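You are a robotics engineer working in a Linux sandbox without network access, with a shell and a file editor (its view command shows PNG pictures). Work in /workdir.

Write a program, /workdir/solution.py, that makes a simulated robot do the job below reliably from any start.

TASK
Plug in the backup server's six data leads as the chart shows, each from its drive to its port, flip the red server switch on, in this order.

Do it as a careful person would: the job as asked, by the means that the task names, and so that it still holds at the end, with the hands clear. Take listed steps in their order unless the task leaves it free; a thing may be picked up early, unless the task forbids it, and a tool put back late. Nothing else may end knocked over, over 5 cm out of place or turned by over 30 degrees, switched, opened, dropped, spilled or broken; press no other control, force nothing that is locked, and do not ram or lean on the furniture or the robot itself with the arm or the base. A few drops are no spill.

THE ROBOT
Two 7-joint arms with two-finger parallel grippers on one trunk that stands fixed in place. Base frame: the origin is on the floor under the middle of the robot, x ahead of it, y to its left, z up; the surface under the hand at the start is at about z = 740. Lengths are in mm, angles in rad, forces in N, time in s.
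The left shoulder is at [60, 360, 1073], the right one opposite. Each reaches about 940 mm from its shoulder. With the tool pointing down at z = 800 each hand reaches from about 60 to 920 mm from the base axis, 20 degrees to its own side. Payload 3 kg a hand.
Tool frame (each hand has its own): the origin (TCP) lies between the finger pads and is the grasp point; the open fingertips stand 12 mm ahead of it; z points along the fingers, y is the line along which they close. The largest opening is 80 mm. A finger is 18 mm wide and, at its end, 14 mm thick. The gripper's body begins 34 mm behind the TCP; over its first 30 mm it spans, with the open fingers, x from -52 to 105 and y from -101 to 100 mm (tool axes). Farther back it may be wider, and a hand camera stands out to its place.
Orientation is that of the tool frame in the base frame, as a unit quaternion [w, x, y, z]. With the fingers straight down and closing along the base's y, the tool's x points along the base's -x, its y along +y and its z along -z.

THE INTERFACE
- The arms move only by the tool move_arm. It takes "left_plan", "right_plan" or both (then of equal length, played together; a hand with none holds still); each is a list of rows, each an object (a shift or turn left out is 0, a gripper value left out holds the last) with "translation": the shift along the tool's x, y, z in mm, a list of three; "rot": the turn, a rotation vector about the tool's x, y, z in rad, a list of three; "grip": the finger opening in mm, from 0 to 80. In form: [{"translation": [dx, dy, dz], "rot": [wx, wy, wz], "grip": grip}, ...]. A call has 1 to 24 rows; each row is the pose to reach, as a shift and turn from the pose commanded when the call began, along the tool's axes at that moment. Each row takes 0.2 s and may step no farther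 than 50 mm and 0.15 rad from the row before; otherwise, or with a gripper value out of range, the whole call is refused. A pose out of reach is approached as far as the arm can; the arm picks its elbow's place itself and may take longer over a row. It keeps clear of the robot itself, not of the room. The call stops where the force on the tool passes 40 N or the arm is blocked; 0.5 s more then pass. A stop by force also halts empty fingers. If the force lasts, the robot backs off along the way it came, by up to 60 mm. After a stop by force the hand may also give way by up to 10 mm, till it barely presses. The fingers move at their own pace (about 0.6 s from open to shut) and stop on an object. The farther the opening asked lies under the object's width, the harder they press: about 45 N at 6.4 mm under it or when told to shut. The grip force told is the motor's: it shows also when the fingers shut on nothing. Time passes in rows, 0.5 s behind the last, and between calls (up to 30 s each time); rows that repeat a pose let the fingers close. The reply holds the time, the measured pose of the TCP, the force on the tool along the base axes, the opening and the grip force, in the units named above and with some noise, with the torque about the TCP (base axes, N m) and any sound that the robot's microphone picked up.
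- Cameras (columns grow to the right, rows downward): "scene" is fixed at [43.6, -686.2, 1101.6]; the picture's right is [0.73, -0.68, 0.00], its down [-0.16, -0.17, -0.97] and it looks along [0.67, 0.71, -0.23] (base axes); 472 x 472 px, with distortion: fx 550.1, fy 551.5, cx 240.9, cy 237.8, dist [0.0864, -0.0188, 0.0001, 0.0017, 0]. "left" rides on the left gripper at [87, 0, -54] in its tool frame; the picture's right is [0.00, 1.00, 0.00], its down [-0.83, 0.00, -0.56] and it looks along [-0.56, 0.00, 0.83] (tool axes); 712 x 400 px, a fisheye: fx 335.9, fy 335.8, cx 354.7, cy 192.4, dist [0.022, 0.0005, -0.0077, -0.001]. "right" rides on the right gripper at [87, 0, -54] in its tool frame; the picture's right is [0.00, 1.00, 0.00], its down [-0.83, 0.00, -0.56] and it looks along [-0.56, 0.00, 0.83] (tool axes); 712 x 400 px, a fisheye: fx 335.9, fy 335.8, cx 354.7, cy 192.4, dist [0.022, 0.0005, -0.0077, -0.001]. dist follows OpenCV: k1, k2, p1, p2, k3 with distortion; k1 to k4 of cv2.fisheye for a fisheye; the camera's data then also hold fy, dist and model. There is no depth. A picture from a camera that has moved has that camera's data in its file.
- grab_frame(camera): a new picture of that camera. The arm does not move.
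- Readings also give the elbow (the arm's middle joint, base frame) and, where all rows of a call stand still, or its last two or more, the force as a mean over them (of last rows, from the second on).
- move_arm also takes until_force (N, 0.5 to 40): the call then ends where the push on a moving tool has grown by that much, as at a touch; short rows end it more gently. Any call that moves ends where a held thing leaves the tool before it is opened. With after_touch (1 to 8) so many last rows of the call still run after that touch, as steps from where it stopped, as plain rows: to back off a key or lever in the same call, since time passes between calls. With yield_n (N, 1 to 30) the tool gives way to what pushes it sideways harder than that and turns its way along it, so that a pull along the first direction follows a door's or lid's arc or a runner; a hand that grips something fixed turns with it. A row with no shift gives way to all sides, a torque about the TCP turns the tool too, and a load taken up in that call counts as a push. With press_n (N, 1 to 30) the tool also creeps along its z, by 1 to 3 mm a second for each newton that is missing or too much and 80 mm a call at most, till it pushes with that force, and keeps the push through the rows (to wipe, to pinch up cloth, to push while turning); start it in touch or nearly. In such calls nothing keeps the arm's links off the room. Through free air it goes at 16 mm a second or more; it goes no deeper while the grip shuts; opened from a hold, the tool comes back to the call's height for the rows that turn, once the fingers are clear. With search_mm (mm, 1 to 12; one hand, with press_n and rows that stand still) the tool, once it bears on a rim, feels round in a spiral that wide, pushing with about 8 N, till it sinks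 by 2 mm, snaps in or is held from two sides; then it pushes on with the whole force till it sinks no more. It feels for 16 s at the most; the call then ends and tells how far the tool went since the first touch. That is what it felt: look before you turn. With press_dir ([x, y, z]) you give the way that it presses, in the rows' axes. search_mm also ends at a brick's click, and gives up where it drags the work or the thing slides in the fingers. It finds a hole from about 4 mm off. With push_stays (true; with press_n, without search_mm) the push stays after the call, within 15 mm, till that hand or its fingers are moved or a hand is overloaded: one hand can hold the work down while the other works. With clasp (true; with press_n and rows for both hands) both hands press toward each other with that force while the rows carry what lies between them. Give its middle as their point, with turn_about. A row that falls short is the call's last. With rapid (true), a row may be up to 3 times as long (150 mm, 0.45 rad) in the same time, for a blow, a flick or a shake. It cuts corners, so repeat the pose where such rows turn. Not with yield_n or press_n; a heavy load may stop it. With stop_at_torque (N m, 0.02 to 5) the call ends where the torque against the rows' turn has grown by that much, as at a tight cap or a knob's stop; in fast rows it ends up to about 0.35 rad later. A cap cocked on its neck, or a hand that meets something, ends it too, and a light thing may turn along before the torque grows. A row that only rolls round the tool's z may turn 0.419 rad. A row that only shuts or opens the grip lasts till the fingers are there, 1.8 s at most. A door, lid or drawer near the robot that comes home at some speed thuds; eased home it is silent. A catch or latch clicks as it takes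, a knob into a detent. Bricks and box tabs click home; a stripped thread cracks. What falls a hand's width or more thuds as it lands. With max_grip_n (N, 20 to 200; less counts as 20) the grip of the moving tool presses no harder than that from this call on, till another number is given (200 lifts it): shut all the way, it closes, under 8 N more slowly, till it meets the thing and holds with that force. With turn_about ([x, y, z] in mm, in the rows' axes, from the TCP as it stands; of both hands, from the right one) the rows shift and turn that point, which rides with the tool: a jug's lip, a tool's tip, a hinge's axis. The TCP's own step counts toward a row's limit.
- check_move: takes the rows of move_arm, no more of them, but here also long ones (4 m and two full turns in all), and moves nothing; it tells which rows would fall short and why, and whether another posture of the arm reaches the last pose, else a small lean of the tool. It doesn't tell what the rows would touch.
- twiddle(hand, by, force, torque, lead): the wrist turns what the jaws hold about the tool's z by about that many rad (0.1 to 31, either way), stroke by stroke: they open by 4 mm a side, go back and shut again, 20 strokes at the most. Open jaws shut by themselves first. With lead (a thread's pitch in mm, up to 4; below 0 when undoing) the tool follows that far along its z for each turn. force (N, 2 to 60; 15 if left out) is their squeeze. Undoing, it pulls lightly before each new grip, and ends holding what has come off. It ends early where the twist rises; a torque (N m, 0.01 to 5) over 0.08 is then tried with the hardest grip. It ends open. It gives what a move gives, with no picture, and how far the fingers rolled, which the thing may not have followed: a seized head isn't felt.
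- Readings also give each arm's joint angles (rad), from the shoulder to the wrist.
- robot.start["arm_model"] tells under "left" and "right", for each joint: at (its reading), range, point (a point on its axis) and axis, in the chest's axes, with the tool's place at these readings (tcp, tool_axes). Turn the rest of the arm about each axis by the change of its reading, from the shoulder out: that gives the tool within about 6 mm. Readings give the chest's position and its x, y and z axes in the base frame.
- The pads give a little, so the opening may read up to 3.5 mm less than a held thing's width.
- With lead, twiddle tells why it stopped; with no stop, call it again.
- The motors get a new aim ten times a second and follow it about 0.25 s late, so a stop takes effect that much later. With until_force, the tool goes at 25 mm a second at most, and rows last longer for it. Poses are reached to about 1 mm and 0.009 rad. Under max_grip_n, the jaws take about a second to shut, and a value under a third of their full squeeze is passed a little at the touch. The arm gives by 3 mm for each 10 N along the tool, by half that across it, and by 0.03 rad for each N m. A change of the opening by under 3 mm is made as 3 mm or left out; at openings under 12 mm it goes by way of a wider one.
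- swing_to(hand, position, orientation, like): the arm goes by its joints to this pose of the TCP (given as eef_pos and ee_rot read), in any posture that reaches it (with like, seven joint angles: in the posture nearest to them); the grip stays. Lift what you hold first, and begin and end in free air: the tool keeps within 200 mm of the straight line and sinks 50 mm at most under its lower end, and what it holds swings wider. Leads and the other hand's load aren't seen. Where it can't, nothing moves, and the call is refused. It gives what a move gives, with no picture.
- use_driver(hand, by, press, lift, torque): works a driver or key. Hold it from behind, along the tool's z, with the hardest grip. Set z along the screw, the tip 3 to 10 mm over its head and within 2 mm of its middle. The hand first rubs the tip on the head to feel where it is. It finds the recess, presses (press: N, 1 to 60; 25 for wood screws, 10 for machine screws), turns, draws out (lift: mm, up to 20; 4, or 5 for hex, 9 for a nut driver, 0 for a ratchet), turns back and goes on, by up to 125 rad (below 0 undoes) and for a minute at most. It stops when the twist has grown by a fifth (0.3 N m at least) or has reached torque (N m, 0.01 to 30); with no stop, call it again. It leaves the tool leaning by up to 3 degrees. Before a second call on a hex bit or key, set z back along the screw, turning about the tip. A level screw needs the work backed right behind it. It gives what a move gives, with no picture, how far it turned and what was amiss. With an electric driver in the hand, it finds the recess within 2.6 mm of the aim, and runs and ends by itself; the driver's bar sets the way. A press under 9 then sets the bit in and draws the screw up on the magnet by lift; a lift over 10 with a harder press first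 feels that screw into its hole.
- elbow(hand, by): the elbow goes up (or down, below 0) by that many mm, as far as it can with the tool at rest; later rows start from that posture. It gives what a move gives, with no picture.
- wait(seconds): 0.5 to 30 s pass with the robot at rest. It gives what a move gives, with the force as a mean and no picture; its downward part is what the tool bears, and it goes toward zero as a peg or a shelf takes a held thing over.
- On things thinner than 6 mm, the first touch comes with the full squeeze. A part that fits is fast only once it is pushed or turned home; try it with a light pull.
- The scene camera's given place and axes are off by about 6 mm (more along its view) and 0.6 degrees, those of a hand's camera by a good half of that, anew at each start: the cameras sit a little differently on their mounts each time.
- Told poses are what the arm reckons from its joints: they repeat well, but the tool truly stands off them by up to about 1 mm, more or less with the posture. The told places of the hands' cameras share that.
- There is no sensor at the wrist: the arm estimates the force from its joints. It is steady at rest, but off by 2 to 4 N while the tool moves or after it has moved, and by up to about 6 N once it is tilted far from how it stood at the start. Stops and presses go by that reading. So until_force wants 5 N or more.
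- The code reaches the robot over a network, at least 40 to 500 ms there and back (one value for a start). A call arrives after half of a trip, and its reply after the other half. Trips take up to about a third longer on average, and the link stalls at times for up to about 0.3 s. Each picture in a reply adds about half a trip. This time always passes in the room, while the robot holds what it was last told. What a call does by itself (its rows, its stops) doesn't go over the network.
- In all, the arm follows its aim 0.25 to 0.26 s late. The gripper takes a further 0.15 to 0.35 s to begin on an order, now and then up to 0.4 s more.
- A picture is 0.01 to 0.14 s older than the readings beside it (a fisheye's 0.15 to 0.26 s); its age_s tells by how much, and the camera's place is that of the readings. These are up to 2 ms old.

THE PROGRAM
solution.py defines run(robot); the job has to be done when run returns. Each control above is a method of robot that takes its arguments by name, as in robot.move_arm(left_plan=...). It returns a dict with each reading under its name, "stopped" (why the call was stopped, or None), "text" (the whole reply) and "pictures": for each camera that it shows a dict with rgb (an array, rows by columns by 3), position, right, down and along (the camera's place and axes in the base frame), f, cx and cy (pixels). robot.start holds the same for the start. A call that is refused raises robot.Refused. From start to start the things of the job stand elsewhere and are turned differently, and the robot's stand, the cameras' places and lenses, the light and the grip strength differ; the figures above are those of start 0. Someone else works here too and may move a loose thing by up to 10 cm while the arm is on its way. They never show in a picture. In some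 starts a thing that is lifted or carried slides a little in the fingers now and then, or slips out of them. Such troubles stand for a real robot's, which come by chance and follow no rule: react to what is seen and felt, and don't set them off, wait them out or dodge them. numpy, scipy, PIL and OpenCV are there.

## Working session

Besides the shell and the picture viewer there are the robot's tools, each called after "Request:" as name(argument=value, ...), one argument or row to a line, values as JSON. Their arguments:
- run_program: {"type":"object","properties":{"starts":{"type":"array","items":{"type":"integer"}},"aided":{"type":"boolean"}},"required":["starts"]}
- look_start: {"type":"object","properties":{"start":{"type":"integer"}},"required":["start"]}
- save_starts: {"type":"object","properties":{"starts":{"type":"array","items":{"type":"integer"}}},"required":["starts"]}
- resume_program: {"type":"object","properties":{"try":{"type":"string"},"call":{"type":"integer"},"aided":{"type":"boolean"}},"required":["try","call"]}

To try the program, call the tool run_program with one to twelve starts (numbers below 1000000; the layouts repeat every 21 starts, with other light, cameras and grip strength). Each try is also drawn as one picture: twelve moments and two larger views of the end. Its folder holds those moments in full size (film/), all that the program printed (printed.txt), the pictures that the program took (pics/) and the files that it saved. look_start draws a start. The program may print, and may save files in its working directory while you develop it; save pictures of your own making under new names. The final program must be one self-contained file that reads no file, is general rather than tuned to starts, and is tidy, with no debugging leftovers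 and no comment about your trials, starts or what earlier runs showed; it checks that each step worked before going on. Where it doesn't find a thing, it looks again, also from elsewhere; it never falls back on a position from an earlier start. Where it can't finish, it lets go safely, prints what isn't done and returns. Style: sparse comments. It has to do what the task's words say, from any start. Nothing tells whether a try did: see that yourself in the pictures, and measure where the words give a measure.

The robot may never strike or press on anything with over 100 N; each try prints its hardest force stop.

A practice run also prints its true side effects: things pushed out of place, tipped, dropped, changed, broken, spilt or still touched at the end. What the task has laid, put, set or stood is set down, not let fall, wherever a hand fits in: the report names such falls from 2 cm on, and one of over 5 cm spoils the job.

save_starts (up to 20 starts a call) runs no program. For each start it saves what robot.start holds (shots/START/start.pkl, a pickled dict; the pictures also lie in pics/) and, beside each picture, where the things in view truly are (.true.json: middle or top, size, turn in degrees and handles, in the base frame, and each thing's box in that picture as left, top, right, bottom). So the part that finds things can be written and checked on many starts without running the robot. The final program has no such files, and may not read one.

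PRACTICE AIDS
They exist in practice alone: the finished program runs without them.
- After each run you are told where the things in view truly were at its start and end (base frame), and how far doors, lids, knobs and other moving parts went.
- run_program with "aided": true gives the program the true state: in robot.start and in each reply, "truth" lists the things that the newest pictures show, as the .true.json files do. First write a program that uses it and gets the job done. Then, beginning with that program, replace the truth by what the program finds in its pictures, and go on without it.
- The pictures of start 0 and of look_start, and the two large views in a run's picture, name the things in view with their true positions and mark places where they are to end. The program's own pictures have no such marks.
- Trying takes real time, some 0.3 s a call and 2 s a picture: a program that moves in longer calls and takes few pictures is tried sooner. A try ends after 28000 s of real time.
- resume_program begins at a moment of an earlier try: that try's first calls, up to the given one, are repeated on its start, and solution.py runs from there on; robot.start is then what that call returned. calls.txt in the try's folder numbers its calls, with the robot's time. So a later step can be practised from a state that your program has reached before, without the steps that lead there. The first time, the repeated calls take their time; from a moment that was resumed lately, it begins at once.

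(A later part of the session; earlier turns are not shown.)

```bash
cd /workdir; for s in 13 10; do grep -E "draw_out move l|hoist|FOLLOW|set_down" runs/033_start$s/log.txt | sed 's/el\[[^]]*\]//' | cut -c1-130; done;  grep -E "reach|# [34]" runs/033_start13/log.txt | grep -v "ln43" | sed 's/F\[[^]]*\]//' | cut -c1-230
```

```text
  53.5 rdraw_out move l p[430 222 768] hd-29 ln9 w15.9 F[ 1 -1  1]  q[ 0.4  0.3  0.   2.6 -0.1  0.4 -0.1] stopped in row 10 (left 
  73.9 rdraw_out move l p[320 297 766] hd-29 ln20 w15.9 F[ 1 -2  1]  q[ 0.3  0.2 -0.1  2.9 -0.2  0.4 -0.1] 
  99.8 rhoist move l p[ 400  295 1285] hd-90 ln0 w16.2 F[ 0 -1  0]  q[ 0.5 -0.6 -0.2  2.1 -0.1  1.7 -1.2] 
 100.6 rhoist elbo l p[ 401  296 1285] hd-90 ln0 w16.2 F[ 0 -1  0]  q[ 0.5 -0.6 -0.2  2.1 -0.1  1.7 -1.2] left hand out of reach, 
 103.5 rhoist move l p[ 401   67 1285] hd-90 ln0 w16.2 F[ 0 -1 -1]  q[ 0.7 -0.3  0.   1.9  0.   1.6 -0.9] 
   # FOLLOW 16 n 271 d [ 0.   0.2 -0.5] [ 0.  -0.  -0.5] yaw 0.09 
 199.9 rset_down move l p[524  61 999] hd-2 ln0 w16.2 F[-1  0  1]  q[ 0.5  0.1  0.1  2.1 -0.   0.9  0.5] 
 210.2 rset_down move l p[524  61 768] hd-2 ln0 w16.2 F[0 0 2]  q[ 0.4  0.6  0.2  2.2 -0.3  0.4  0.7] 
 211.7 rset_down move l p[524  62 767] hd-2 ln0 w50.1 F[0 0 2]  q[ 0.4  0.6  0.2  2.2 -0.3  0.4  0.7] 
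  56.8 rdraw_out move l p[379 221 768] hd-21 ln12 w16.1 F[ 0 -1  1]  q[ 0.4  0.3  0.   2.7 -0.   0.4  0. ] stopped in row 13 (left
  75.8 rdraw_out move l p[320 305 766] hd-21 ln20 w16.1 F[1 0 3]  q[ 0.3  0.2 -0.1  2.9 -0.1  0.4 -0.1] 
 101.9 rhoist move l p[ 401  304 1285] hd-90 ln0 w16.1 F[0 0 0]  q[ 0.5 -0.6 -0.2  2.1 -0.1  1.7 -1.3] 
 104.8 rhoist move l p[ 402   66 1284] hd-90 ln0 w16.1 F[-1  2  2]  q[ 0.6 -0.3  0.1  1.9  0.   1.6 -0.9] 
   # FOLLOW 16 n 286 d [0.2 0.1 0.1] [0.2 0.3 0.1] yaw -0.1 
 201.8 rset_down move l p[463  28 999] hd4 ln0 w16.1 F[-1  0  0]  q[ 0.5  0.   0.2  2.2 -0.   0.9  0.8] 
 205.9 rset_down move l p[463  28 923] hd4 ln0 w16.1 F[2 0 2]  q[ 0.5  0.1  0.2  2.3 -0.   0.7  0.8] stopped in row 5 (left hand):
 207.6 rset_down move l p[464  28 924] hd4 ln0 w50.1 F[0 0 3]  q[ 0.5  0.1  0.2  2.3 -0.1  0.7  0.8] heard: thud
 100.6 rhoist elbo l p[ 401  296 1285] hd-90 ln0 w16.2  el[ -37  440 1374] q[ 0.5 -0.6 -0.2  2.1 -0.1  1.7 -1.2] left hand out of reach, approached as far as the arm can: row 1
   # 365 62 45
 114.1 rreach swin r p[344 -40 939] hd62 ln45 w12.0  el[ -73 -238 1345] q[-0.3 -0.6  1.3  2.8  2.2  0.6 -1.9] 
 114.8 rreach move r p[344 -40 939] hd62 ln45 w12.0  el[ -73 -238 1345] q[-0.3 -0.6  1.3  2.8  2.2  0.6 -1.9] 
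 115.8 rreach move r p[365   0 938] hd62 ln45 w12.0  el[ -41 -214 1347] q[-0.5 -0.5  1.5  2.6  2.2  0.6 -1.9] 
   # 365 62 65
 121.6 rreach swin r p[345 -38 923] hd62 ln65 w12.0  el[  30 -284 1389] q[-0.2 -0.3  1.   2.9  2.7  0.8 -2.7] 
 122.3 rreach move r p[345 -38 923] hd62 ln65 w12.0  el[  30 -284 1389] q[-0.2 -0.3  1.   2.9  2.7  0.8 -2.7] 
 123.3 rreach move r p[365   0 937] hd62 ln65 w12.0  el[  63 -287 1391] q[-0.2 -0.2  1.1  2.7  2.7  0.7 -2.8] 
   # 365 62 85
 129.5 rreach swin r p[349 -32 909] hd62 ln85 w12.0  el[ 137 -287 1382] q[ 1.   0.1 -0.3  2.9  2.8  1.4 -3.1] 
 130.2 rreach move r p[348 -32 910] hd62 ln85 w12.0  el[ 137 -288 1382] q[ 1.   0.1 -0.3  2.9  2.8  1.3 -3.1] 
 131.2 rreach move r p[365   0 937] hd62 ln85 w12.0  el[ 124 -298 1387] q[ 1.   0.  -0.2  2.8  2.8  1.2 -3. ] 
   # 365 75 45
 136.4 rreach swin r p[353 -44 939] hd75 ln45 w12.0  el[  52 -322 1397] q[ 0.4 -0.2  0.5  2.7  2.   0.4 -2.3] 
 137.2 rreach move r p[353 -44 939] hd75 ln45 w12.0  el[  53 -322 1397] q[ 0.4 -0.2  0.5  2.7  1.9  0.4 -2.3] 
 138.1 rreach move r p[364   0 937] hd75 ln45 w12.0  el[  89 -304 1393] q[ 0.4 -0.1  0.5  2.6  2.   0.3 -2.3] 
   # 365 75 65
 143.0 rreach swin r p[354 -42 923] hd75 ln65 w12.0  el[  86 -317 1396] q[ 0.2 -0.1  0.4  2.8  2.3  0.8 -2.7] 
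 143.7 rreach move r p[354 -41 923] hd75 ln65 w12.0  el[  86 -317 1396] q[ 0.2 -0.1  0.4  2.8  2.3  0.8 -2.7] 
 144.5 rreach move r p[365   0 938] hd75 ln65 w12.0  el[  97 -309 1394] q[ 0.3 -0.1  0.5  2.7  2.3  0.8 -2.7] 
   # 365 75 85
 150.6 rreach swin r p[356 -34 910] hd75 ln85 w12.0  el[ 125 -243 1371] q[ 1.6  0.2 -1.   2.9  2.4  1.5 -2.9] 
 151.3 rreach move r p[356 -34 909] hd75 ln85 w12.0  el[ 125 -243 1371] q[ 1.6  0.2 -1.   2.9  2.4  1.5 -2.9] 
 152.3 rreach move r p[365   0 937] hd75 ln85 w12.0  el[ 123 -276 1382] q[ 1.7  0.1 -1.   2.8  2.4  1.3 -2.9] 
   # 400 62 45
 158.6 rreach swin r p[379 -40 938] hd62 ln45 w12.0  el[-102 -170 1283] q[-0.5 -0.9  1.4  2.8  2.2  0.9 -1.8] 
 159.4 rreach move r p[379 -40 939] hd62 ln45 w12.0  el[-102 -170 1283] q[-0.5 -0.9  1.4  2.8  2.1  0.9 -1.8] 
 160.3 rreach move r p[400   0 937] hd62 ln45 w12.0  el[ -80 -149 1279] q[-0.7 -0.9  1.5  2.6  2.2  0.9 -1.7] 
   # 400 62 65
 166.1 rreach swin r p[380 -38 923] hd62 ln65 w12.0  el[  60 -276 1389] q[-0.4 -0.2  1.2  2.8  2.6  0.8 -2.7] 
 166.9 rreach move r p[380 -38 923] hd62 ln65 w12.0  el[  60 -276 1389] q[-0.4 -0.2  1.2  2.8  2.6  0.8 -2.7] 
 167.8 rreach move r p[400   0 938] hd62 ln65 w12.0  el[ 101 -293 1390] q[-0.5 -0.1  1.3  2.6  2.6  0.7 -2.8] 
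   # 400 62 85
 173.9 rreach swin r p[383 -31 909] hd62 ln85 w12.0  el[ 153 -282 1376] q[ 0.9  0.1 -0.2  2.8  2.7  1.3 -3. ] 
 174.6 rreach move r p[384 -31 909] hd62 ln85 w12.0  el[ 153 -282 1376] q[ 0.9  0.1 -0.2  2.8  2.7  1.3 -3. ] 
 175.6 rreach move r p[400   0 937] hd62 ln85 w12.0  el[ 140 -289 1382] q[ 0.9  0.1 -0.2  2.8  2.7  1.2 -3. ] 
   # 400 75 45
 181.1 rreach swin r p[388 -43 938] hd75 ln45 w12.0  el[  96 -330 1396] q[ 0.9 -0.1 -0.1  2.7  1.9  0.4 -2.3] 
 181.8 rreach move r p[388 -43 938] hd75 ln45 w12.0  el[  96 -330 1396] q[ 0.9 -0.1 -0.1  2.7  1.9  0.4 -2.3] 
 182.8 rreach move r p[400   0 937] hd75 ln45 w12.0  el[ 114 -300 1389] q[ 0.9 -0.  -0.1  2.5  1.9  0.3 -2.3] 
   # 400 75 65
 187.7 rreach swin r p[389 -41 923] hd75 ln65 w12.0  el[ 111 -312 1392] q[-0.  -0.1  0.6  2.7  2.2  0.8 -2.7] 
 188.4 rreach move r p[389 -41 923] hd75 ln65 w12.0  el[ 111 -312 1392] q[-0.  -0.1  0.6  2.7  2.2  0.8 -2.7] 
 189.1 rreach move r p[400   0 937] hd75 ln65 w12.0  el[ 124 -307 1389] q[ 0.   0.   0.7  2.6  2.3  0.7 -2.7] 
   # 400 75 85
 194.4 rreach swin r p[391 -34 910] hd75 ln85 w12.0  el[ 162 -267 1369] q[ 1.1  0.2 -0.6  2.8  2.3  1.4 -2.9] 
 195.2 rreach move r p[391 -34 910] hd75 ln85 w12.0  el[ 162 -267 1369] q[ 1.1  0.2 -0.6  2.8  2.3  1.4 -2.9] 
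 196.1 rreach move r p[400   0 937] hd75 ln85 w12.0  el[ 147 -278 1377] q[ 1.1  0.1 -0.5  2.7  2.4  1.3 -2.9] 
 234.7 rrise elbo r p[ 386  -51 1070] hd75 ln85 w12.0  el[  39 -428 1392] q[ 0.9 -0.4 -0.3  2.8  2.1  0.9 -2.6] right hand out of reach, approached as far as the arm can: row 1
```

```bash
cd /workdir && wc -l src/*.py && cat src/f_lead.py
```

```text
  321 src/a_core.py
  215 src/b_server.py
  199 src/c_plug.py
   46 src/d_room.py
  122 src/e_room.py
  514 src/f_lead.py
   34 src/z_main.py
 1451 total
PROBES = np.array([(0, 0), (2.3, 0), (-2.3, 0), (4.6, 0), (-4.6, 0), (1, 2.5), (-1, -2.5), (7, 0), (-7, 0)])


class End:
    """One end of a lead: its socket, and the heading and grip of the hand that serves it."""

    def __init__(self, server, socket):
        self.server, self.socket = server, socket
        self.seated, self.since = False, 0
        self.serve_from(0)

    def serve_from(self, turned):
        """From the side a plug is gripped by its width, from the front by its thickness."""
        self.wide, self.heading = turned != 0, self.server.yaw + turned
        self.width = 16.4 if self.wide else 11.6
        self.grip = grip_frame(self.wide, (50 if self.wide else 47) * DEG)

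    def plug(self, height=-SEAT):
        """The plug upright, with its tip so high over the socket's rim."""
        return self.server.carry(Frame(self.socket + (TIP + height) * Z, np.diag([1.0, -1.0, -1.0])))

    def pose(self):
        return tool_for(self.plug(), self.grip, self.heading)


class Lead:
    """One lead and its way from the table into its sockets, an end in each hand."""

    def __init__(self, room, colour, drive, port):
        self.room, self.arms, self.server, self.colour = room, room.arms, room.server, colour
        self.driver = "left" if drive < 3 else "right"
        self.porter = OTHER[self.driver]
        self.drive, self.port = End(self.server, DRIVES[drive]), End(self.server, PORTS[port])
        self.ends = {self.driver: self.drive, self.porter: self.port}
        self.spot = np.array([np.clip(self.server(-110, 0, 0)[0], 365, 400), 0, 930])
        self.held = {}
        self.caught = set()
        self.empty = {}
        self.shunned = []
        self.trouble = "it does not show in its sockets"

    @property
    def done(self):
        return self.drive.seated and self.port.seated

    def choose_side(self, others):
        """Serve the drive from the side, unless the chart, the arm's reach or another plug forbids it."""
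        drive, out = self.drive, OUT[self.driver]
        drive.serve_from(outward(self.driver))
        crowded = any(lead.drive.seated and out * (lead.drive.socket - drive.socket)[1] > 0 for lead in others)
        p, R = drive.pose()
        if crowded or gap((p, R), self.room.chart, CHART_BOXES) < 6 or not self.arms.reaches(self.driver, (p + [8, 0, 140], R)):
            drive.serve_from(0)

    def ready(self, hand, play=8.5):
        """Whether a hand holds its plug so that it can be put in."""
        end = self.ends[hand]
        if hand not in self.caught or hand not in self.arms.gripped or abs(self.arms.width(hand) - end.width) > 1.4:
            return False
        off = end.grip.inner(self.held[hand])
        return -4 < off.origin[2] < 7 and np.linalg.norm(off.origin[:2]) < play and off.R[2, 2] > np.cos(10 * DEG)

    def on_table(self, view):
        """The lead's plugs that a picture shows on the table, with how sure each is."""
        screens = ((self.server, SERVER_BOXES), (self.room.chart, CHART_BOXES), (self.arms.tool_of(view), FINGER_BOXES))

        def allowed(places):
            free = (places[..., 0] > 300) & (places[..., 0] < 900) & (abs(places[..., 1]) < 640)
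            return free & ~np.any([hidden(view.pos, places, *screen) for screen in screens], 0)

        return [(share, plug) for share, plug in lying_plugs(view, self.colour, allowed) if share > 0.5]

    def best_pick(self, plugs, hands=HANDS, sure=0.0):
        """The (hand, pose, plug) that is surest and leaves the most room, or None."""
        options = []
        for share, plug in plugs:
            axis = unit(plug.R[:, 2] * [1, 1, 0])
            share -= 0.1 * sum(np.linalg.norm(plug.origin - place) < 15 for place in self.shunned)
            for roll, skew in ((0, 0), (-4, 0), (4, 0), (0, -22), (0, 22)) if share > sure else ():
                R = turn(axis * roll * DEG) @ attitude(np.arctan2(-axis[1], -axis[0]) + skew * DEG)
                pose = plug.origin * [1, 1, 0] + (TABLE + 6) * Z - R[:, 2] * (9 + abs(roll) / 4), R
                room = self.room.clearance(pose)
                for hand in hands:
                    side = np.clip(OUT[hand] * self.server.local(plug.origin)[1], -100, 100)
                    way = np.linalg.norm((pose[0] - self.arms.aim[hand][0])[:2])
                    wrist = spread_of(hand, R) - bearing(hand, pose[0]) / DEG
                    if room > 3 and side > -100 and -112 < wrist < 200:
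                        cost = abs(roll) + abs(skew) + min(way, 30) / 4
                        options.append((60 * share + min(room, 15) + side / 10 - cost, hand, pose, plug))
        for _, hand, pose, plug in sorted(options, key=lambda o: -o[0]):
            if self.arms.reaches(hand, (pose[0] + 80 * Z, pose[1]), pose):
                return hand, pose, plug
        return None

    def search(self):
        plugs = [found for hand in HANDS for found in self.on_table(self.arms.look(hand))]
        for x, y in ((400, 350), (420, 80), (680, 400)):
            for hand in HANDS:
                choice = self.best_pick(plugs, sure=0.8)
                if choice:
                    return choice
                target = np.array([x, y * OUT[hand], TABLE])
                plugs += self.on_table(self.room.view_from(hand, target + [-90, 0, 320], target, straight=False))
                self.room.park(hand)
        choice = self.best_pick(plugs, sure=0.4)
        if choice is None:
            raise Setback(f"no {self.colour} plug was found within reach")
        return choice

    def take(self, hand, pose, plug, least=9.5, most=18.2):
        """Close the last bit of the way and grip; tells whether the hand has something of the right width."""
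        arms = self.arms
        arms.move(hand, pose, step=12, rest=1, until_force=12, must=False)
        if np.linalg.norm(arms.pose(hand)[0] - pose[0]) < 4 and least < arms.shut(hand) < most:
            self.held[hand] = Frame(*pose).inner(plug)
            self.caught.discard(hand)
            return True
        arms.open(hand, 26)
        return False

    def pick(self):
        """Take one of the plugs off the table: by its body, or by its tail where the fingers have no room."""
        arms = self.arms
        self.room.park(*HANDS)
        hand, pose, plug = self.search()
        arms.swing(hand, (np.array([pose[0][0], np.clip(pose[0][1], -440, 440), 1040]), pose[1]), grip=25)
        for height in (80, 80, 120, 80):
            arms.move(hand, (pose[0] + height * Z, pose[1]), rest=2)
            near = [found for found in self.on_table(arms.look(hand)) if np.linalg.norm(found[1].origin - plug.origin) < 130]
            before, seen = pose, self.best_pick(near, [hand], 0.4)
            if seen:
                _, pose, plug = seen
                if np.linalg.norm(pose[0] - before[0]) < 12:
                    break
        p, R = pose
        arms.move(hand, (p + 22 * Z, R), step=30)
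        if self.take(hand, pose, plug):
            return self.draw_out(hand, plug)
        tail = p - 28 * plug.R[:, 2] * [1, 1, 0] - 1.5 * Z
        if seen and self.room.clearance((tail, R)) > 3:
            arms.move(hand, (p + 22 * Z, R), step=15)
            arms.move(hand, (tail + 22 * Z, R), grip=15, rest=2)
            if self.take(hand, (tail, R), plug, 1, 8):
                return self.draw_out(hand, plug)
        self.shunned.append(plug.origin)
        raise Setback(f"the {self.colour} plug was not taken")

    def draw_out(self, hand, plug):
        """Draw a loop that lies under the server out along the table, if need be from under a raised foot."""
        arms, helper, (p, R) = self.arms, OTHER[hand], self.arms.aim[hand]
        loop = self.server.local(plug(lattice([-50, 0, 50], [0], [-140, -180])))[:, :2]
        if not ((loop > SERVER_BOXES[0][0][:2]) & (loop < SERVER_BOXES[0][1][:2])).all(1).any():
            return
        side, goal = np.sign(loop[:, 1].mean()), p + 240 * R[:, 0] * [1, 1, 0] + 11 * Z
        goal += max(320 - goal[0], 0) * np.array([1, 1.5 * side, 0])
        leaning = attitude(heading_of(R), -20 * DEG)
        arms.move(hand, (p + 15 * Z, R), (goal, leaning), step=15, until_force=7, must=False)
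        if not arms.read["stopped"]:
            return
        with self.room.tilted(helper, side):
            arms.move(hand, (goal, leaning), step=15, until_force=9, must=False)
            stuck = arms.read["stopped"]
        self.rise(helper, arms.aim[helper][0] + 20 * Z)
        if stuck:
            arms.open(hand, 26)
            raise Setback(f"the {self.colour} lead is stuck under the server")

    def hang_pose(self, hand):
        """Where a hand must be for the lead's other plug to hang at the spot."""
        R = attitude(outward(hand))
        drop = 355 if lean_of(self.held[hand]) > 70 * DEG else 320
        return self.spot + 67 * R[:, 0] + drop * Z, R

    def hoist(self, hand):
        """Lift the lead till it hangs free, and bring it to the spot past the server."""
        arms = self.arms
        (p, R), top = arms.aim[hand], self.hang_pose(hand)
        halfway = blend(hand, (p, R), top, 0.5)[1]
        if p[2] < 800:
            y = OUT[hand] * np.clip(OUT[hand] * p[1], max(240 + OUT[hand] * self.server.origin[1], 200), 400)
            beside = np.array([self.spot[0], y, 0])
            off = p + 60 * Z + 50 * R[:, 0] * (p[0] > 380)
            arms.move(hand, (off, R), (beside + 1050 * Z, halfway), (beside + top[0][2] * Z, top[1]), step=30)
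        elif p[2] < 1150:
            arms.move(hand, (p + 60 * Z - 30 * X, R), (np.array([min(p[0], 580), p[1], top[0][2]]), halfway), step=25)
        away = arms.aim[hand][0] - self.spot
        if np.linalg.norm(away[:2]) > 120 or abs(arms.aim[hand][0] - top[0])[2] > 30:
            arms.move(hand, top, step=20)

    def circle(self, hand):
        """Three pictures of the spot."""
        eyes = [self.spot + 195 * attitude(outward(hand, degrees))[:, 0] + 55 * Z for degrees in (146, 123, 100)]
        return [self.room.view_from(hand, eye, self.spot + 10 * Z, straight=False) for eye in eyes]

    def hanging(self, hand):
        """The hanging plug, the bend of its cord, and the pictures that show it with their edges."""
        arms, holder = self.arms, OTHER[hand]
        if self.colour == "white" and hand not in self.empty:
            pose = arms.aim[holder]
            arms.shift(holder, 200 * OUT[holder] * Y, step=25)
            self.empty[hand] = self.circle(hand)
            arms.move(holder, pose, step=20, rest=12)
        for enough in (0.68, 0.62, 0.5):
            views = self.circle(hand)
            if self.colour == "white":
                masks = [(view, change_map(view, before)) for view, before in zip(views, self.empty[hand])]
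            else:
                masks = [(view, hue_map(view.rgb, self.colour)) for view in views]
            edges = [(view, edge_map(view, self.colour)) for view in views]
            plug, shares = hanging_plug(masks, edges, self.spot, (60, 60, 48))
            if shares.min() > enough and shares.mean() > enough + 0.09:
                return plug, cord_bend(masks, plug), edges
        self.empty.clear()
        raise Setback(f"the hanging {self.colour} plug was not seen")

    def twist_for(self, hand, plug, bend, reluctance):
        """How the holder should turn the hanging plug: to face the other hand, with the cord bending away from it."""
        grip, holder = self.ends[hand].grip, OTHER[hand]
        options = []
        for sign in (1, -1):
            R = plug.R @ np.diag([sign, sign, 1]) @ grip.R.T
            toward = max(grip_axes(R, grip)[0] @ bend + abs(R[:, 1] @ bend) / 6 - 1, 0)
            for degrees in np.arange(-355, 360, 5):
                facing = spread_of(hand, turn(Z * degrees * DEG) @ R)
                holding = spread_of(holder, self.arms.aim[holder][1]) - OUT[holder] * degrees
                if 62 < facing < 140 and -63 < holding < 218:
                    strain = abs(facing - 117) / 15 + max(holding - 195, -45 - holding, 0) / 15
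                    options.append((toward + strain + reluctance * (degrees != 0) + abs(degrees) / 200, degrees * DEG))
        return min(options)[1]

    def present(self, hand):
        """Have the holder bring the hanging plug to the spot, turned to suit this hand."""
        arms, holder = self.arms, OTHER[hand]
        for reluctance in (2, 4, 7, 12, 20):
            plug, bend, sights = self.hanging(hand)
            twist = self.twist_for(hand, plug, bend, reluctance)
            if twist == 0 and np.linalg.norm(plug.origin - self.spot) < 35:
                return plug, sights
            p, R = arms.aim[holder]
            path = []
            # A little lift on the way makes the plug follow the cord's twist.
            for s in np.linspace(0, 1, int(abs(twist) / 0.13) + 5):
                spin = turn(Z * twist * s)
                place = plug.origin + s * (self.spot - plug.origin) + spin @ (p - plug.origin)
                path.append((np.minimum(place, [np.inf, np.inf, 1300]) + 25 * (1 - s) * Z, spin @ R))
            arms.move(holder, *path, rest=8, must=False)
        raise Setback(f"the {self.colour} plug would not hang to suit")

    def catch(self, hand):
        """Take the plug that hangs from the other hand."""
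        arms, grip = self.arms, self.ends[hand].grip
        arms.swing(hand, (self.spot + [30, 200 * OUT[hand], 80], attitude(outward(hand, 120), 35 * DEG)), grip=50)
        plug, sights = self.present(hand)
        p, R = tool_for(plug, grip, outward(hand, 120))
        arms.swing(hand, (p + 45 * grip_axes(R, grip)[0], R), rest=0)
        view = arms.look(hand)
        plug, _ = fit_plug(sights + [(view, edge_map(view, self.colour))], plug, [3, 3, 3, 0.1, 0.1, 0.2], (4, 3, 2, 2))
        for _ in range(3):
            p, R = tool_for(plug, grip, outward(hand, 120))
            arms.move(hand, (p, R), step=12, rest=3)
            plug = self.between_fingers(hand, plug)
            self.held[hand] = Frame(*arms.pose(hand)).inner(plug)
            off = grip_axes(np.eye(3), grip) @ (self.held[hand].origin - grip.origin)
            if off[0] > -3.5 and abs(off[2]) < 2:
                break
        if off[0] < -6 or arms.shut(hand) < 1:
            arms.open(hand, 50)
            arms.shift(hand, 60 * grip_axes(R, grip)[0], step=20)
            raise Setback(f"the hanging {self.colour} plug was missed")
        self.caught.add(hand)
        self.inspect(hand)

    def between_fingers(self, hand, plug):
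        view = self.arms.look(hand)
        image = edge_map(view, self.colour)
        ray, axes = unit(plug.origin - view.pos), grip_axes(self.arms.aim[hand][1], self.ends[hand].grip)
        shifts = lattice(np.arange(-4, 19, 2), np.arange(-5, 5.1, 0.5), np.arange(-6, 4.1, 0.5)) @ [ray, axes[1], axes[2]]
        return fit_plug([(view, image)], slide_plug(view, image, plug, shifts), [2, 2, 2, 0.02, 0.02, 0.02], (3, 2, 2))[0]

    def inspect(self, hand):
        """See how the plug sits in the fingers."""
        view = self.arms.look(hand)
        image, tool, wide = edge_map(view, self.colour), self.arms.tool_of(view), self.ends[hand].wide
        plug = tool.carry(Frame(self.held[hand].origin * [1, 0, 1], grip_frame(wide, lean_of(self.held[hand])).R))

        def clear_of_pads(points):
            x, y, z = tool.local(points).T
            return (abs(y) < 4) | ((z + 54) / (87 - x) > 66 / 78 + 0.02)

        ray, axes = unit(plug.origin - view.pos), grip_axes(tool.R, self.held[hand])
        shifts = lattice([0], np.arange(-1, 1.1, 0.5), np.arange(-8, 8.1, 0.5)) @ [ray, axes[1], axes[2]]
        spread = [0.6, 1.5, 2, 0.02, 0.01, 0.01] if wide else [1.5, 0.6, 2, 0.01, 0.02, 0.01]
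        plug, _ = fit_plug([(view, image)], slide_plug(view, image, plug, shifts, clear_of_pads), spread, (4, 3, 2, 2), clear_of_pads)
        self.held[hand] = tool.inner(plug)
        return view

    def abreast(self, hand):
        return self.spot + [0, 110 * OUT[hand], 160], attitude(outward(hand), 25 * DEG)

    def come_abreast(self):
        """Bring the hands side by side, with the lead slack between them."""
        lower, upper = sorted(HANDS, key=lambda h: self.arms.aim[h][0][2])
        p, R = self.hang_pose(upper)
        if self.arms.aim[upper][0][2] > 1200:
            out = self.spot + [0, 50 * OUT[lower], 30], attitude(outward(lower, 100), LEAN)
            self.arms.travel({upper: [(p - 50 * Z, R)], lower: [out]})
        self.arms.travel({h: [self.abreast(h)] for h in HANDS}, step=25)

    def let_hang(self, hand):
        """With both ends held: bring one hand under the other and let its plug go."""
        arms, holder = self.arms, OTHER[hand]
        if arms.aim[hand][0][2] > arms.aim[holder][0][2] - 200:
            self.come_abreast()
            low = self.spot + 25 * Z, attitude(outward(hand, 105), np.clip(lean_of(self.held[hand]), LEAN, 70 * DEG))
            arms.travel({hand: [low], holder: [self.hang_pose(holder)]}, step=25)
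        arms.open(hand, 50)
        arms.move(hand, (self.spot + [30, 130 * OUT[hand], 30], attitude(outward(hand, 110), LEAN)), step=30)

    def fetch(self):
        """Get each end into its hand, in the grip that its socket needs."""
        for _ in range(10):
            holders = sorted(self.arms.gripped, key=lambda h: self.arms.aim[h][0][2])
            unready = [h for h in holders if not self.ready(h, 6)]
            if not holders:
                self.pick()
            elif len(holders) == 1:
                self.hoist(holders[0])
                self.catch(OTHER[holders[0]])
            elif unready:
                self.let_hang(unready[0])
            else:
                return
        raise Setback(f"the {self.colour} plugs could not be gripped well")

    def over(self, hand, height, shift=0.0):
        """The hand's pose that has the tip of its plug so high over the socket."""
        end = self.ends[hand]
        return tool_for(end.plug(height).nudged(shift, 0 * Z), self.held[hand], end.heading)

    def aside(self):
        """Where the port's hand waits while the other is at the drive."""
        return self.server(70, self.drive.socket[1] + 200 * OUT[self.porter], 1040), attitude(outward(self.porter))

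    def to_drive(self):
        arms, driver = self.arms, self.driver
        self.come_abreast()
        high = self.over(driver, 130)
        upright = high[0], attitude(outward(driver), 20 * DEG)
        if self.drive.wide and arms.reaches(driver, upright):
            high = upright
        arms.travel({driver: [high], self.porter: [self.aside()]}, step=30, rest=1)
        self.room.follow([arms.look(h) for h in HANDS])
        arms.move(driver, self.over(driver, 100), self.over(driver, 20), step=25, rest=2)

    def to_port(self):
        arms, hand, front = self.arms, self.porter, self.server.R[:, 0]
        arms.move(hand, (self.over(hand, 210)[0] - 70 * front, attitude(self.port.heading, 10 * DEG)), step=30, rest=1)
        self.room.follow([arms.look(hand)])
        arms.move(hand, self.over(hand, 70, -70 * front), step=30)
        arms.move(hand, self.over(hand, 20), step=15, rest=2)

    def depth(self, hand):
        tip = Frame(*self.arms.pose(hand))(self.held[hand](TIP * Z))
        return (self.ends[hand].socket - self.server.local(tip))[2]

    def press(self, hand, sway=0.0, rock=0.0):
        """Push the plug down, swaying it sideways or rocking it about its tip; tells whether it snapped in."""
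        arms, since = self.arms, len(self.arms.sounds)
        rows = [{"translation": [0, sway * side, 0], "rot": [0, rock * min(1, (i + 1) / 3), 0]}
                for i, side in enumerate((0.5, 1, 1, 0, -1, -1, 0, 0))]
        options = {"press_n": 30, "turn_about": self.held[hand](TIP * Z).tolist()} if rock else {"press_n": 25}
        arms.call("move_arm", **{hand + "_plan": rows}, press_dir=(-arms.aim[hand][1][2]).tolist(), **options)
        arms.settle(hand)
        return arms.heard("snap", since)

    def port_offset(self, view):
        """Where the picture that shows the plug has its port: along and across the line of sight."""
        server, count = refit_server([view], self.server)
        off = (server(self.port.socket) - self.server(self.port.socket)) @ attitude(self.port.heading)[:, :2]
        return off * [0.5, 1] * (count >= 50)

    def seat(self, hand):
        """Press the plug home from where it hovers; tells whether it snapped in."""
        free = self.arms.force(hand)
        snapped = self.press(hand) or self.depth(hand) < 14 and self.press(hand, sway=2.5 if hand == self.driver else 1.5)
        for rock in (-5, 10, -15):
            if not snapped and 2 < self.depth(hand) < 14 and not self.arms.read["stopped"]:
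                snapped = self.press(hand, rock=rock * DEG)
        self.arms.shift(hand, (self.arms.force(hand) - free) * [0.2, 0.2, 0.45], rest=1, must=False)
        self.arms.settle(hand)
        return snapped

    def insert(self, hand):
        """Try for the socket's mouth, mainly along the line of sight, where the plug's place is least sure."""
        arms, end = self.arms, self.ends[hand]
        kind = hand, end.wide, end is self.port
        for probe in self.room.bias.get(kind, 0) + PROBES:
            view = self.inspect(hand)
            if not self.ready(hand):
                break
            shift = attitude(end.heading)[:, :2] @ (probe + self.port_offset(view) if end is self.port else probe)
            arms.move(hand, self.over(hand, 8, shift), self.over(hand, 2, shift), step=8, rest=2)
            end.seated, end.since = self.seat(hand), len(arms.sounds)
            if end.seated:
                self.room.bias[kind] = 0.7 * probe
                return self.leave(hand)
            astray = self.depth(hand) > 14
            p, R = arms.aim[hand]
            arms.move(hand, (p + (15 + max(self.depth(hand), 0)) * Z, R), self.over(hand, 20), step=8, rest=2)
            if astray:
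                break
        self.caught.discard(hand)
        raise Setback(f"the {self.colour} plug did not go in")

    def rise(self, hand, clear):
        """Take an empty hand up by way of a clear place, dodging any lead that hooks on to it."""
        arms, R = self.arms, self.arms.aim[hand][1]
        back, side = -R[:, 2] * [1, 1, 0], R[:, 1]
        for dodge in (0 * Z, 70 * back, 50 * side + 30 * back, -50 * side + 30 * back, -40 * back):
            start = clear + dodge
            if dodge.any() and self.room.clearance((start, R)) < 5:
                continue
            top = start + max(1070 - start[2], 0) * (Z + 0.1 * back)
            arms.move(hand, (clear, R), (start, R), (top, R), step=25, until_force=11, must=False)
            if not arms.read["stopped"]:
                break
        self.room.park(hand)

    def leave(self, hand):
        """Let go of a seated plug and draw back from it."""
        arms, end = self.arms, self.ends[hand]
        arms.open(hand, end.width + 14)
        arms.settle(hand)
        p, R = arms.aim[hand]
        self.rise(hand, p + 35 * Z if end.wide else p - 45 * R[:, 2])

    def unplug(self, hand):
        """Pull the only seated plug out again, so that the other end can be caught as it hangs."""
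        arms, end = self.arms, self.ends[hand]
        if OTHER[hand] in arms.gripped:
            arms.move(OTHER[hand], self.aside(), step=30)
        end.seated = self.shown(end, self.room.overview(hand))
        if not end.seated:
            return
        p, R = end.pose()
        arms.swing(hand, ((p - 60 * R[:, 2]) * [1, 1, 0] + 1050 * Z, attitude(heading_of(R), 15 * DEG)), grip=end.width + 14)
        arms.move(hand, (p - 45 * R[:, 2], R), step=35)
        if not self.take(hand, (p, R), end.plug()):
            raise Setback(f"the seated {self.colour} plug was not taken")
        since = len(arms.sounds)
        end.seated = not (arms.shift(hand, 30 * Z, step=3, must=False) or arms.heard("pop", since))
        if end.seated:
            raise Setback(f"the {self.colour} plug would not come out")
        arms.shift(hand, 60 * Z, step=20)

    def withdraw(self):
        """Get both hands up into free air after a setback."""
        arms = self.arms
        for hand in HANDS:
            p, R = arms.aim[hand]
            if hand in arms.gripped and self.ends[hand].seated:
                self.leave(hand)
            elif hand not in arms.gripped:
                self.rise(hand, p - 40 * R[:, 2] * (p[2] < 1000))
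            elif 800 < p[2] < 930:
                arms.move(hand, (p * [1, 1, 0] + 930 * Z, R), step=25, must=False)

    def set_down(self):
        """Lay what the hands still hold on the table in front of the server."""
        arms = self.arms
        holders = list(arms.gripped)
        arms.gripped = {}
        for height, options in ((1000, {}), (TABLE + 28, {"until_force": 8})) if holders else ():
            poses = {h: [(self.server(-150, 125 * OUT[h], height), attitude(self.server.yaw))] for h in holders}
            arms.travel(poses, step=20, must=False, **options)
        for hand in holders:
            arms.open(hand, 50)
        self.withdraw()

    def shown(self, end, views):
        """Whether the pictures between them show the plug all the way down in its socket."""
        plug, covers = end.plug(), []
        for view in views:
            if self.colour == "white":
                image = np.clip(view.rgb.min(2) / 30 - 1.5, 0, 1) * (view.rgb.min(2) > 0.65 * view.rgb.max(2))
            else:
                image = hue_map(view.rgb, self.colour)
            toward = unit((view.pos - plug.origin) * [1, 1, 0])
            bands = [lattice([7], [-3, 0, 3], [z - 1.5, z + 1.5]) @ [toward, np.cross(Z, toward), Z] for z in (-7, 0, 7)]
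            covers.append([sample(image, view.project(plug.origin + band)).mean() for band in bands])
        return np.max(covers, 0).min() > (0.45 if self.arms.heard("pop", end.since) else 0.15)

    def connect(self, others):
        """Seat both ends, from whatever state the lead is in."""
        self.choose_side(others)
        for attempt in range(6):
            try:
                if attempt:
                    self.withdraw()
                if self.port.seated and not self.drive.seated:
                    self.unplug(self.porter)
                if self.drive.seated and not self.port.seated and not self.ready(self.porter):
                    self.unplug(self.driver)
                if not self.drive.seated:
                    self.fetch()
                    self.to_drive()
                    self.insert(self.driver)
                if not self.port.seated:
                    self.to_port()
                    self.insert(self.porter)
                return
            except Setback as why:
                self.trouble = why
        self.set_down()
```

```bash
cd /workdir && cat src/a_core.py src/z_main.py dev/full.py dev/build.sh
```

```text
"""Plug the backup server's data leads in as its chart shows, then switch it on."""
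from contextlib import contextmanager

import cv2
import numpy as np
from scipy.ndimage import map_coordinates
from scipy.optimize import linear_sum_assignment
from scipy.spatial.transform import Rotation

cv2.setNumThreads(1)

X, Y, Z = np.eye(3)
DEG = np.pi / 180
HANDS = ("left", "right")
OUT = {"left": 1, "right": -1}
OTHER = {"left": "right", "right": "left"}
TABLE = 740.0
HUES = {"red": 0, "yellow": 48, "green": 128, "blue": 218, "purple": 276}


class Setback(Exception):
    """A step did not work, and the state has to be looked at anew."""


def unit(v):
    v = np.asarray(v, float)
    return v / (np.linalg.norm(v, axis=-1, keepdims=True) + 1e-12)


def turn(v):
    return Rotation.from_rotvec(v).as_matrix()


def rotvec(R):
    return Rotation.from_matrix(R).as_rotvec()


def wrap(angle, period=2 * np.pi):
    return (angle + period / 2) % period - period / 2


def attitude(heading, lean=0.0):
    """Fingers down, leaning toward the camera's side, which at heading 0 faces the robot."""
    return turn(Z * heading) @ turn(-Y * lean) @ np.diag([-1.0, 1.0, -1.0])


def outward(hand, degrees=90):
    """The heading that turns a hand's camera so far toward its own side."""
    return -OUT[hand] * degrees * DEG


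def heading_of(R):
    return np.arctan2(-R[0, 1], R[1, 1])


def spread_of(hand, R):
    """How far a hand's camera is turned toward its own side, in degrees, along the wrist's range."""
    return wrap(-OUT[hand] * heading_of(R) / DEG - 80, 360) + 80


def bearing(hand, wrist):
    """How far an arm is turned inward at its shoulder."""
    return np.arctan2(360 - OUT[hand] * wrist[1], wrist[0] - 60)


def blend(hand, a, b, s):
    """A pose part of the way from a to b that keeps within the wrist's range."""
    ha, hb = (outward(hand, spread_of(hand, R)) for R in (a[1], b[1]))
    Ra, Rb = turn(-Z * ha) @ a[1], turn(-Z * hb) @ b[1]
    R = turn(Z * (ha + s * (hb - ha))) @ Ra @ turn(s * rotvec(Ra.T @ Rb))
    return a[0] + s * (b[0] - a[0]), R


def sample(image, uv):
    """Values at pixel places of any shape; zero outside the picture."""
    at = [uv[..., 1], uv[..., 0]]
    if image.ndim == 2:
        return map_coordinates(image, at, order=1)
    return np.stack([map_coordinates(image[..., k], at, order=1) for k in range(image.shape[2])], -1)


def hue_map(rgb, colour):
    """How much each pixel looks like a coloured lead, from 0 to 1."""
    hsv = cv2.cvtColor(rgb.astype(np.float32) / 255, cv2.COLOR_RGB2HSV)
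    near = np.clip((30 - abs(wrap(hsv[..., 0] - HUES[colour], 360))) / 10, 0, 1)
    return near * np.clip((hsv[..., 1] - 0.25) / 0.3, 0, 1) * np.clip((hsv[..., 2] - 0.05) / 0.05, 0, 1)


class Frame:
    """A place and axes."""

    def __init__(self, origin, R):
        self.origin, self.R = np.asarray(origin, float), R

    def __call__(self, *points):
        return np.asarray(points if len(points) > 1 else points[0], float) @ self.R.T + self.origin

    def local(self, points):
        return (points - self.origin) @ self.R

    def carry(self, inner):
        """A frame that is given in this one's axes."""
        return Frame(self(inner.origin), self.R @ inner.R)

    def inner(self, outer):
        return Frame(self.local(outer.origin), self.R.T @ outer.R)

    def nudged(self, shift, spin):
        return Frame(self.origin + shift, turn(spin) @ self.R)

    @property
    def yaw(self):
        return heading_of(self.R)


class View:
    """A picture with its camera."""

    def __init__(self, picture, hand=None):
        self.rgb = np.asarray(picture["rgb"])
        self.hand = hand
        u, _, vt = np.linalg.svd(np.array([picture[k] for k in ("right", "down", "along")], float).T)
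        self.told = np.array(picture["position"], float), u @ vt
        self.pos, self.R = self.told
        self.f = np.array([picture["f"], picture.get("fy", picture["f"])])
        self.c = np.array([picture["cx"], picture["cy"]])
        self.k = np.array(picture.get("dist", np.zeros(5)), float)
        self.fisheye = picture.get("model") == "fisheye"

    def correct(self, error):
        pos, R = self.told
        self.pos, self.R = pos + R @ error[:3], R @ turn(error[3:])
        return self

    def pixel(self, q):
        k = self.k
        if self.fisheye:
            r = np.hypot(q[..., 0], q[..., 1]) + 1e-9
            t = np.minimum(np.arctan2(r, q[..., 2]), 1.4)
            s = t * t
            gain = t * (1 + s * (k[0] + s * (k[1] + s * (k[2] + s * k[3])))) / r
            return q[..., :2] * gain[..., None] * self.f + self.c
        m = q[..., :2] / np.maximum(q[..., 2:], 1.0)
        s = np.minimum((m * m).sum(-1, keepdims=True), 1.0)
        return m * (1 + s * (k[0] + s * k[1])) * self.f + self.c

    def project(self, points):
        return self.pixel((np.asarray(points, float) - self.pos) @ self.R)

    def rays(self, uv):
        """The directions in which a fisheye's pixels look."""
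        m, k = (uv - self.c) / self.f, self.k
        t = d = np.linalg.norm(m, axis=-1, keepdims=True) + 1e-9
        for _ in range(4):
            s = t * t
            t = d / (1 + s * (k[0] + s * (k[1] + s * (k[2] + s * k[3]))))
        return np.concatenate([m * np.sin(t) / d, np.cos(t)], -1) @ self.R.T

    def slope(self, points):
        """Pixels moved per mm along the base axes, for each point: n x 3 x 2."""
        return (self.project(points[:, None] + 0.1 * np.eye(3)) - self.project(points)[:, None]) / 0.1

    def inside(self, uv, margin=4):
        h, w = self.rgb.shape[:2]
        return (uv > margin).all(-1) & (uv < [w - 1 - margin, h - 1 - margin]).all(-1)

    def flat(self, corner, across, down, size, image=None):
        """The picture as it would lie on a plane."""
        cols, rows = np.meshgrid(np.arange(size[0]), np.arange(size[1]))
        uv = self.project(corner + cols[..., None] * across + rows[..., None] * down).astype(np.float32)
        return cv2.remap(self.rgb if image is None else image, uv[..., 0], uv[..., 1], cv2.INTER_LINEAR)


class Arms:
    """Moves, readings and pictures of both hands."""

    def __init__(self, robot):
        self.robot = robot
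        self.read = robot.start
        self.aim = {h: self.pose(h) for h in HANDS}
        self.error = {h: np.zeros(6) for h in HANDS}
        self.gripped = {}
        self.sounds = []
        self.mount = {}
        for h in HANDS:
            view = View(robot.start["pictures"][h])
            p, R = self.pose(h)
            self.mount[h] = R.T @ (view.pos - p), R.T @ view.R

    def pose(self, hand):
        w, x, y, z = self.read[hand + "_ee_rot"]
        return np.array(self.read[hand + "_eef_pos"], float), Rotation.from_quat([x, y, z, w]).as_matrix()

    def width(self, hand):
        return self.read[hand + "_grip_width"]

    def call(self, name, **arguments):
        try:
            self.read = getattr(self.robot, name)(**arguments)
        except self.robot.Refused as why:
            raise Setback(f"{name} was refused: {why}")
        self.sounds += [line for line in self.read["text"].split("\n") if line.startswith("heard")]
        return not self.read["stopped"] and "short by" not in self.read["text"]

    def settle(self, *hands):
        """Take the measured poses as the commanded ones, as the robot does after a stop."""
        for h in hands:
            self.aim[h] = self.pose(h)

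    def heard(self, sound, since):
        return any(sound in line for line in self.sounds[since:])

    def check_hold(self):
        slipped = [h for h, width in self.gripped.items() if self.width(h) < min(width - 3, 8) or self.width(h) < 1]
        self.gripped = {h: self.width(h) for h in self.gripped if self.width(h) >= 1}
        if slipped:
            raise Setback(f"the plug slipped out of the {slipped[0]} hand")

    def force(self, hand):
        return np.array(self.read[hand + "_wrist_force"], float)

    def reaches(self, hand, *poses):
        way = [blend(hand, self.aim[hand], poses[0], s) for s in (1 / 3, 2 / 3)] + list(poses)
        return "short" not in self.robot.check_move(**{hand + "_plan": self.rows(hand, way)})["text"]

    def rows(self, hand, poses):
        p0, R0 = self.aim[hand]
        return [{"translation": (R0.T @ (p - p0)).tolist(), "rot": rotvec(R0.T @ R).tolist()} for p, R in poses]

    def travel(self, paths, step=45.0, grip=None, rest=0, must=True, **options):
        """Take the hands through their lists of poses together; tells whether they arrived."""
        poses = {h: [] for h in paths}
        last = {h: self.aim[h] for h in paths}
        for goals in zip(*paths.values()):
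            legs = [(h, last[h], goal) for h, goal in zip(paths, goals)]
            length = max(np.linalg.norm(b[0] - a[0]) for _, a, b in legs)
            angle = max(np.linalg.norm(rotvec(blend(*leg, s)[1].T @ blend(*leg, s + 0.01)[1]))
                        for leg in legs for s in (0, 0.5, 0.99)) * 100
            n = int(max(length / step, angle / 0.14)) + 1
            for h, a, b in legs:
                poses[h] += [blend(h, a, b, (i + 1) / n) for i in range(n)]
                last[h] = b
        total = len(poses[h]) + rest
        size = -(-total // -(-total // 20))
        for first in range(0, total, size):
            part = {h: (poses[h] + [last[h]] * rest)[first:first + size] for h in paths}
            plans = {h + "_plan": self.rows(h, part[h]) for h in paths}
            if grip is not None:
                for plan in plans.values():
                    plan[0]["grip"] = float(grip)
            arrived = self.call("move_arm", **plans, **options)
            self.aim.update({h: part[h][-1] for h in paths})
            if not arrived:
                self.settle(*(HANDS if self.read["stopped"] else paths))
            self.check_hold()
            if not arrived:
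                if must:
                    raise Setback(f"a move ended early: {self.read['stopped'] or 'out of reach'}")
                return False
            for h in paths:
                if OUT[h] * self.read[h + "_elbow"][1] > max(440, OUT[h] * self.aim[h][0][1] + 100):
                    self.call("elbow", hand=h, by=200)
        return True

    def move(self, hand, *poses, **options):
        return self.travel({hand: list(poses)}, **options)

    def swing(self, hand, pose, **options):
        """Go through free air by the joints, to a posture with the elbow upright."""
        p, R = pose
        inward, side = bearing(hand, p - 240 * R[:, 2]), -OUT[hand] * R[1, 2]
        like = [inward, 0, 0, 2.3, side, 1.1, inward - spread_of(hand, R) * DEG - side / 2]
        x, y, z, w = Rotation.from_matrix(R).as_quat()
        try:
            arrived = self.call("swing_to", hand=hand, position=p.tolist(), orientation=[w, x, y, z], like=like)
        except Setback:
            return self.move(hand, pose, must=False, **options)
        self.aim[hand] = pose if arrived else self.pose(hand)
        self.check_hold()
        if self.read["stopped"]:
            raise Setback(f"a swing ended early: {self.read['stopped']}")
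        if options or not arrived:
            self.move(hand, pose, must=False, **options)

    def shift(self, hand, by, **options):
        p, R = self.aim[hand]
        return self.move(hand, (p + by, R), **options)

    def open(self, hand, opening):
        self.gripped.pop(hand, None)
        self.move(hand, self.aim[hand], grip=opening, rest=2, must=False)

    def shut(self, hand):
        self.move(hand, self.aim[hand], grip=0, rest=2, must=False)
        if self.width(hand) >= 1:
            self.gripped[hand] = self.width(hand)
        return self.width(hand)

    def wait(self, seconds):
        self.call("wait", seconds=seconds)
        self.check_hold()

    def look(self, hand):
        picture = self.robot.grab_frame(camera=hand)["pictures"][hand]
        return View(picture, hand).correct(self.error[hand])

    def tool_of(self, view):
        """The frame of the hand that took a picture."""
        offset, axes = self.mount[view.hand]
        R = view.told[1] @ axes.T
        return Frame(view.told[0] - R @ offset, R)

    def facing(self, hand, eye, target):
        """The hand's pose that puts its camera at the eye, looking at the target."""
        along = unit(target - eye)
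        right = unit(np.cross(Z, along))
        offset, axes = self.mount[hand]
        R = np.array([right, np.cross(along, right), along]).T @ axes.T
        return eye - R @ offset, R




def plug_in(room):
    """Connect the leads from the middle drives outward and check them; gives those that are not in."""
    rows = sorted(room.survey(), key=lambda row: (2, 3, 1, 0, 4, 5).index(row[1]))
    leads = missing = [Lead(room, *row) for row in rows]
    for _ in range(3):
        for lead in missing:
            lead.connect(leads)
        progress = any(lead.done for lead in missing)
        views = room.overview(*HANDS)
        for lead in leads:
            for end in lead.ends.values():
                end.seated = end.seated and lead.shown(end, views)
        missing = [lead for lead in leads if not lead.done]
        if not missing or not progress:
            break
    return missing


def run(robot):
    room = Room(robot)
    try:
        missing = plug_in(room)
        for lead in missing:
            print(f"Not done: the {lead.colour} lead is not plugged in: {lead.trouble}.")
        if missing:
            print("Not done: the switch was left off.")
        elif room.switch_on():
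            print("All six leads are plugged in, and the server is on.")
        else:
            print("Not done: the leads are plugged in, but the switch did not come on.")
    except Setback as why:
        print(f"Not done: {why}. The leads may be incomplete, and the server is not known to be on.")
_run=run
def run(robot):
    try: _run(robot)
    except Exception: print(_tb.format_exc()[-900:])
#!/bin/bash
cd /workdir; cat src/*.py dev/rec.py "$@" > solution.py; python3 -m py_compile solution.py
```

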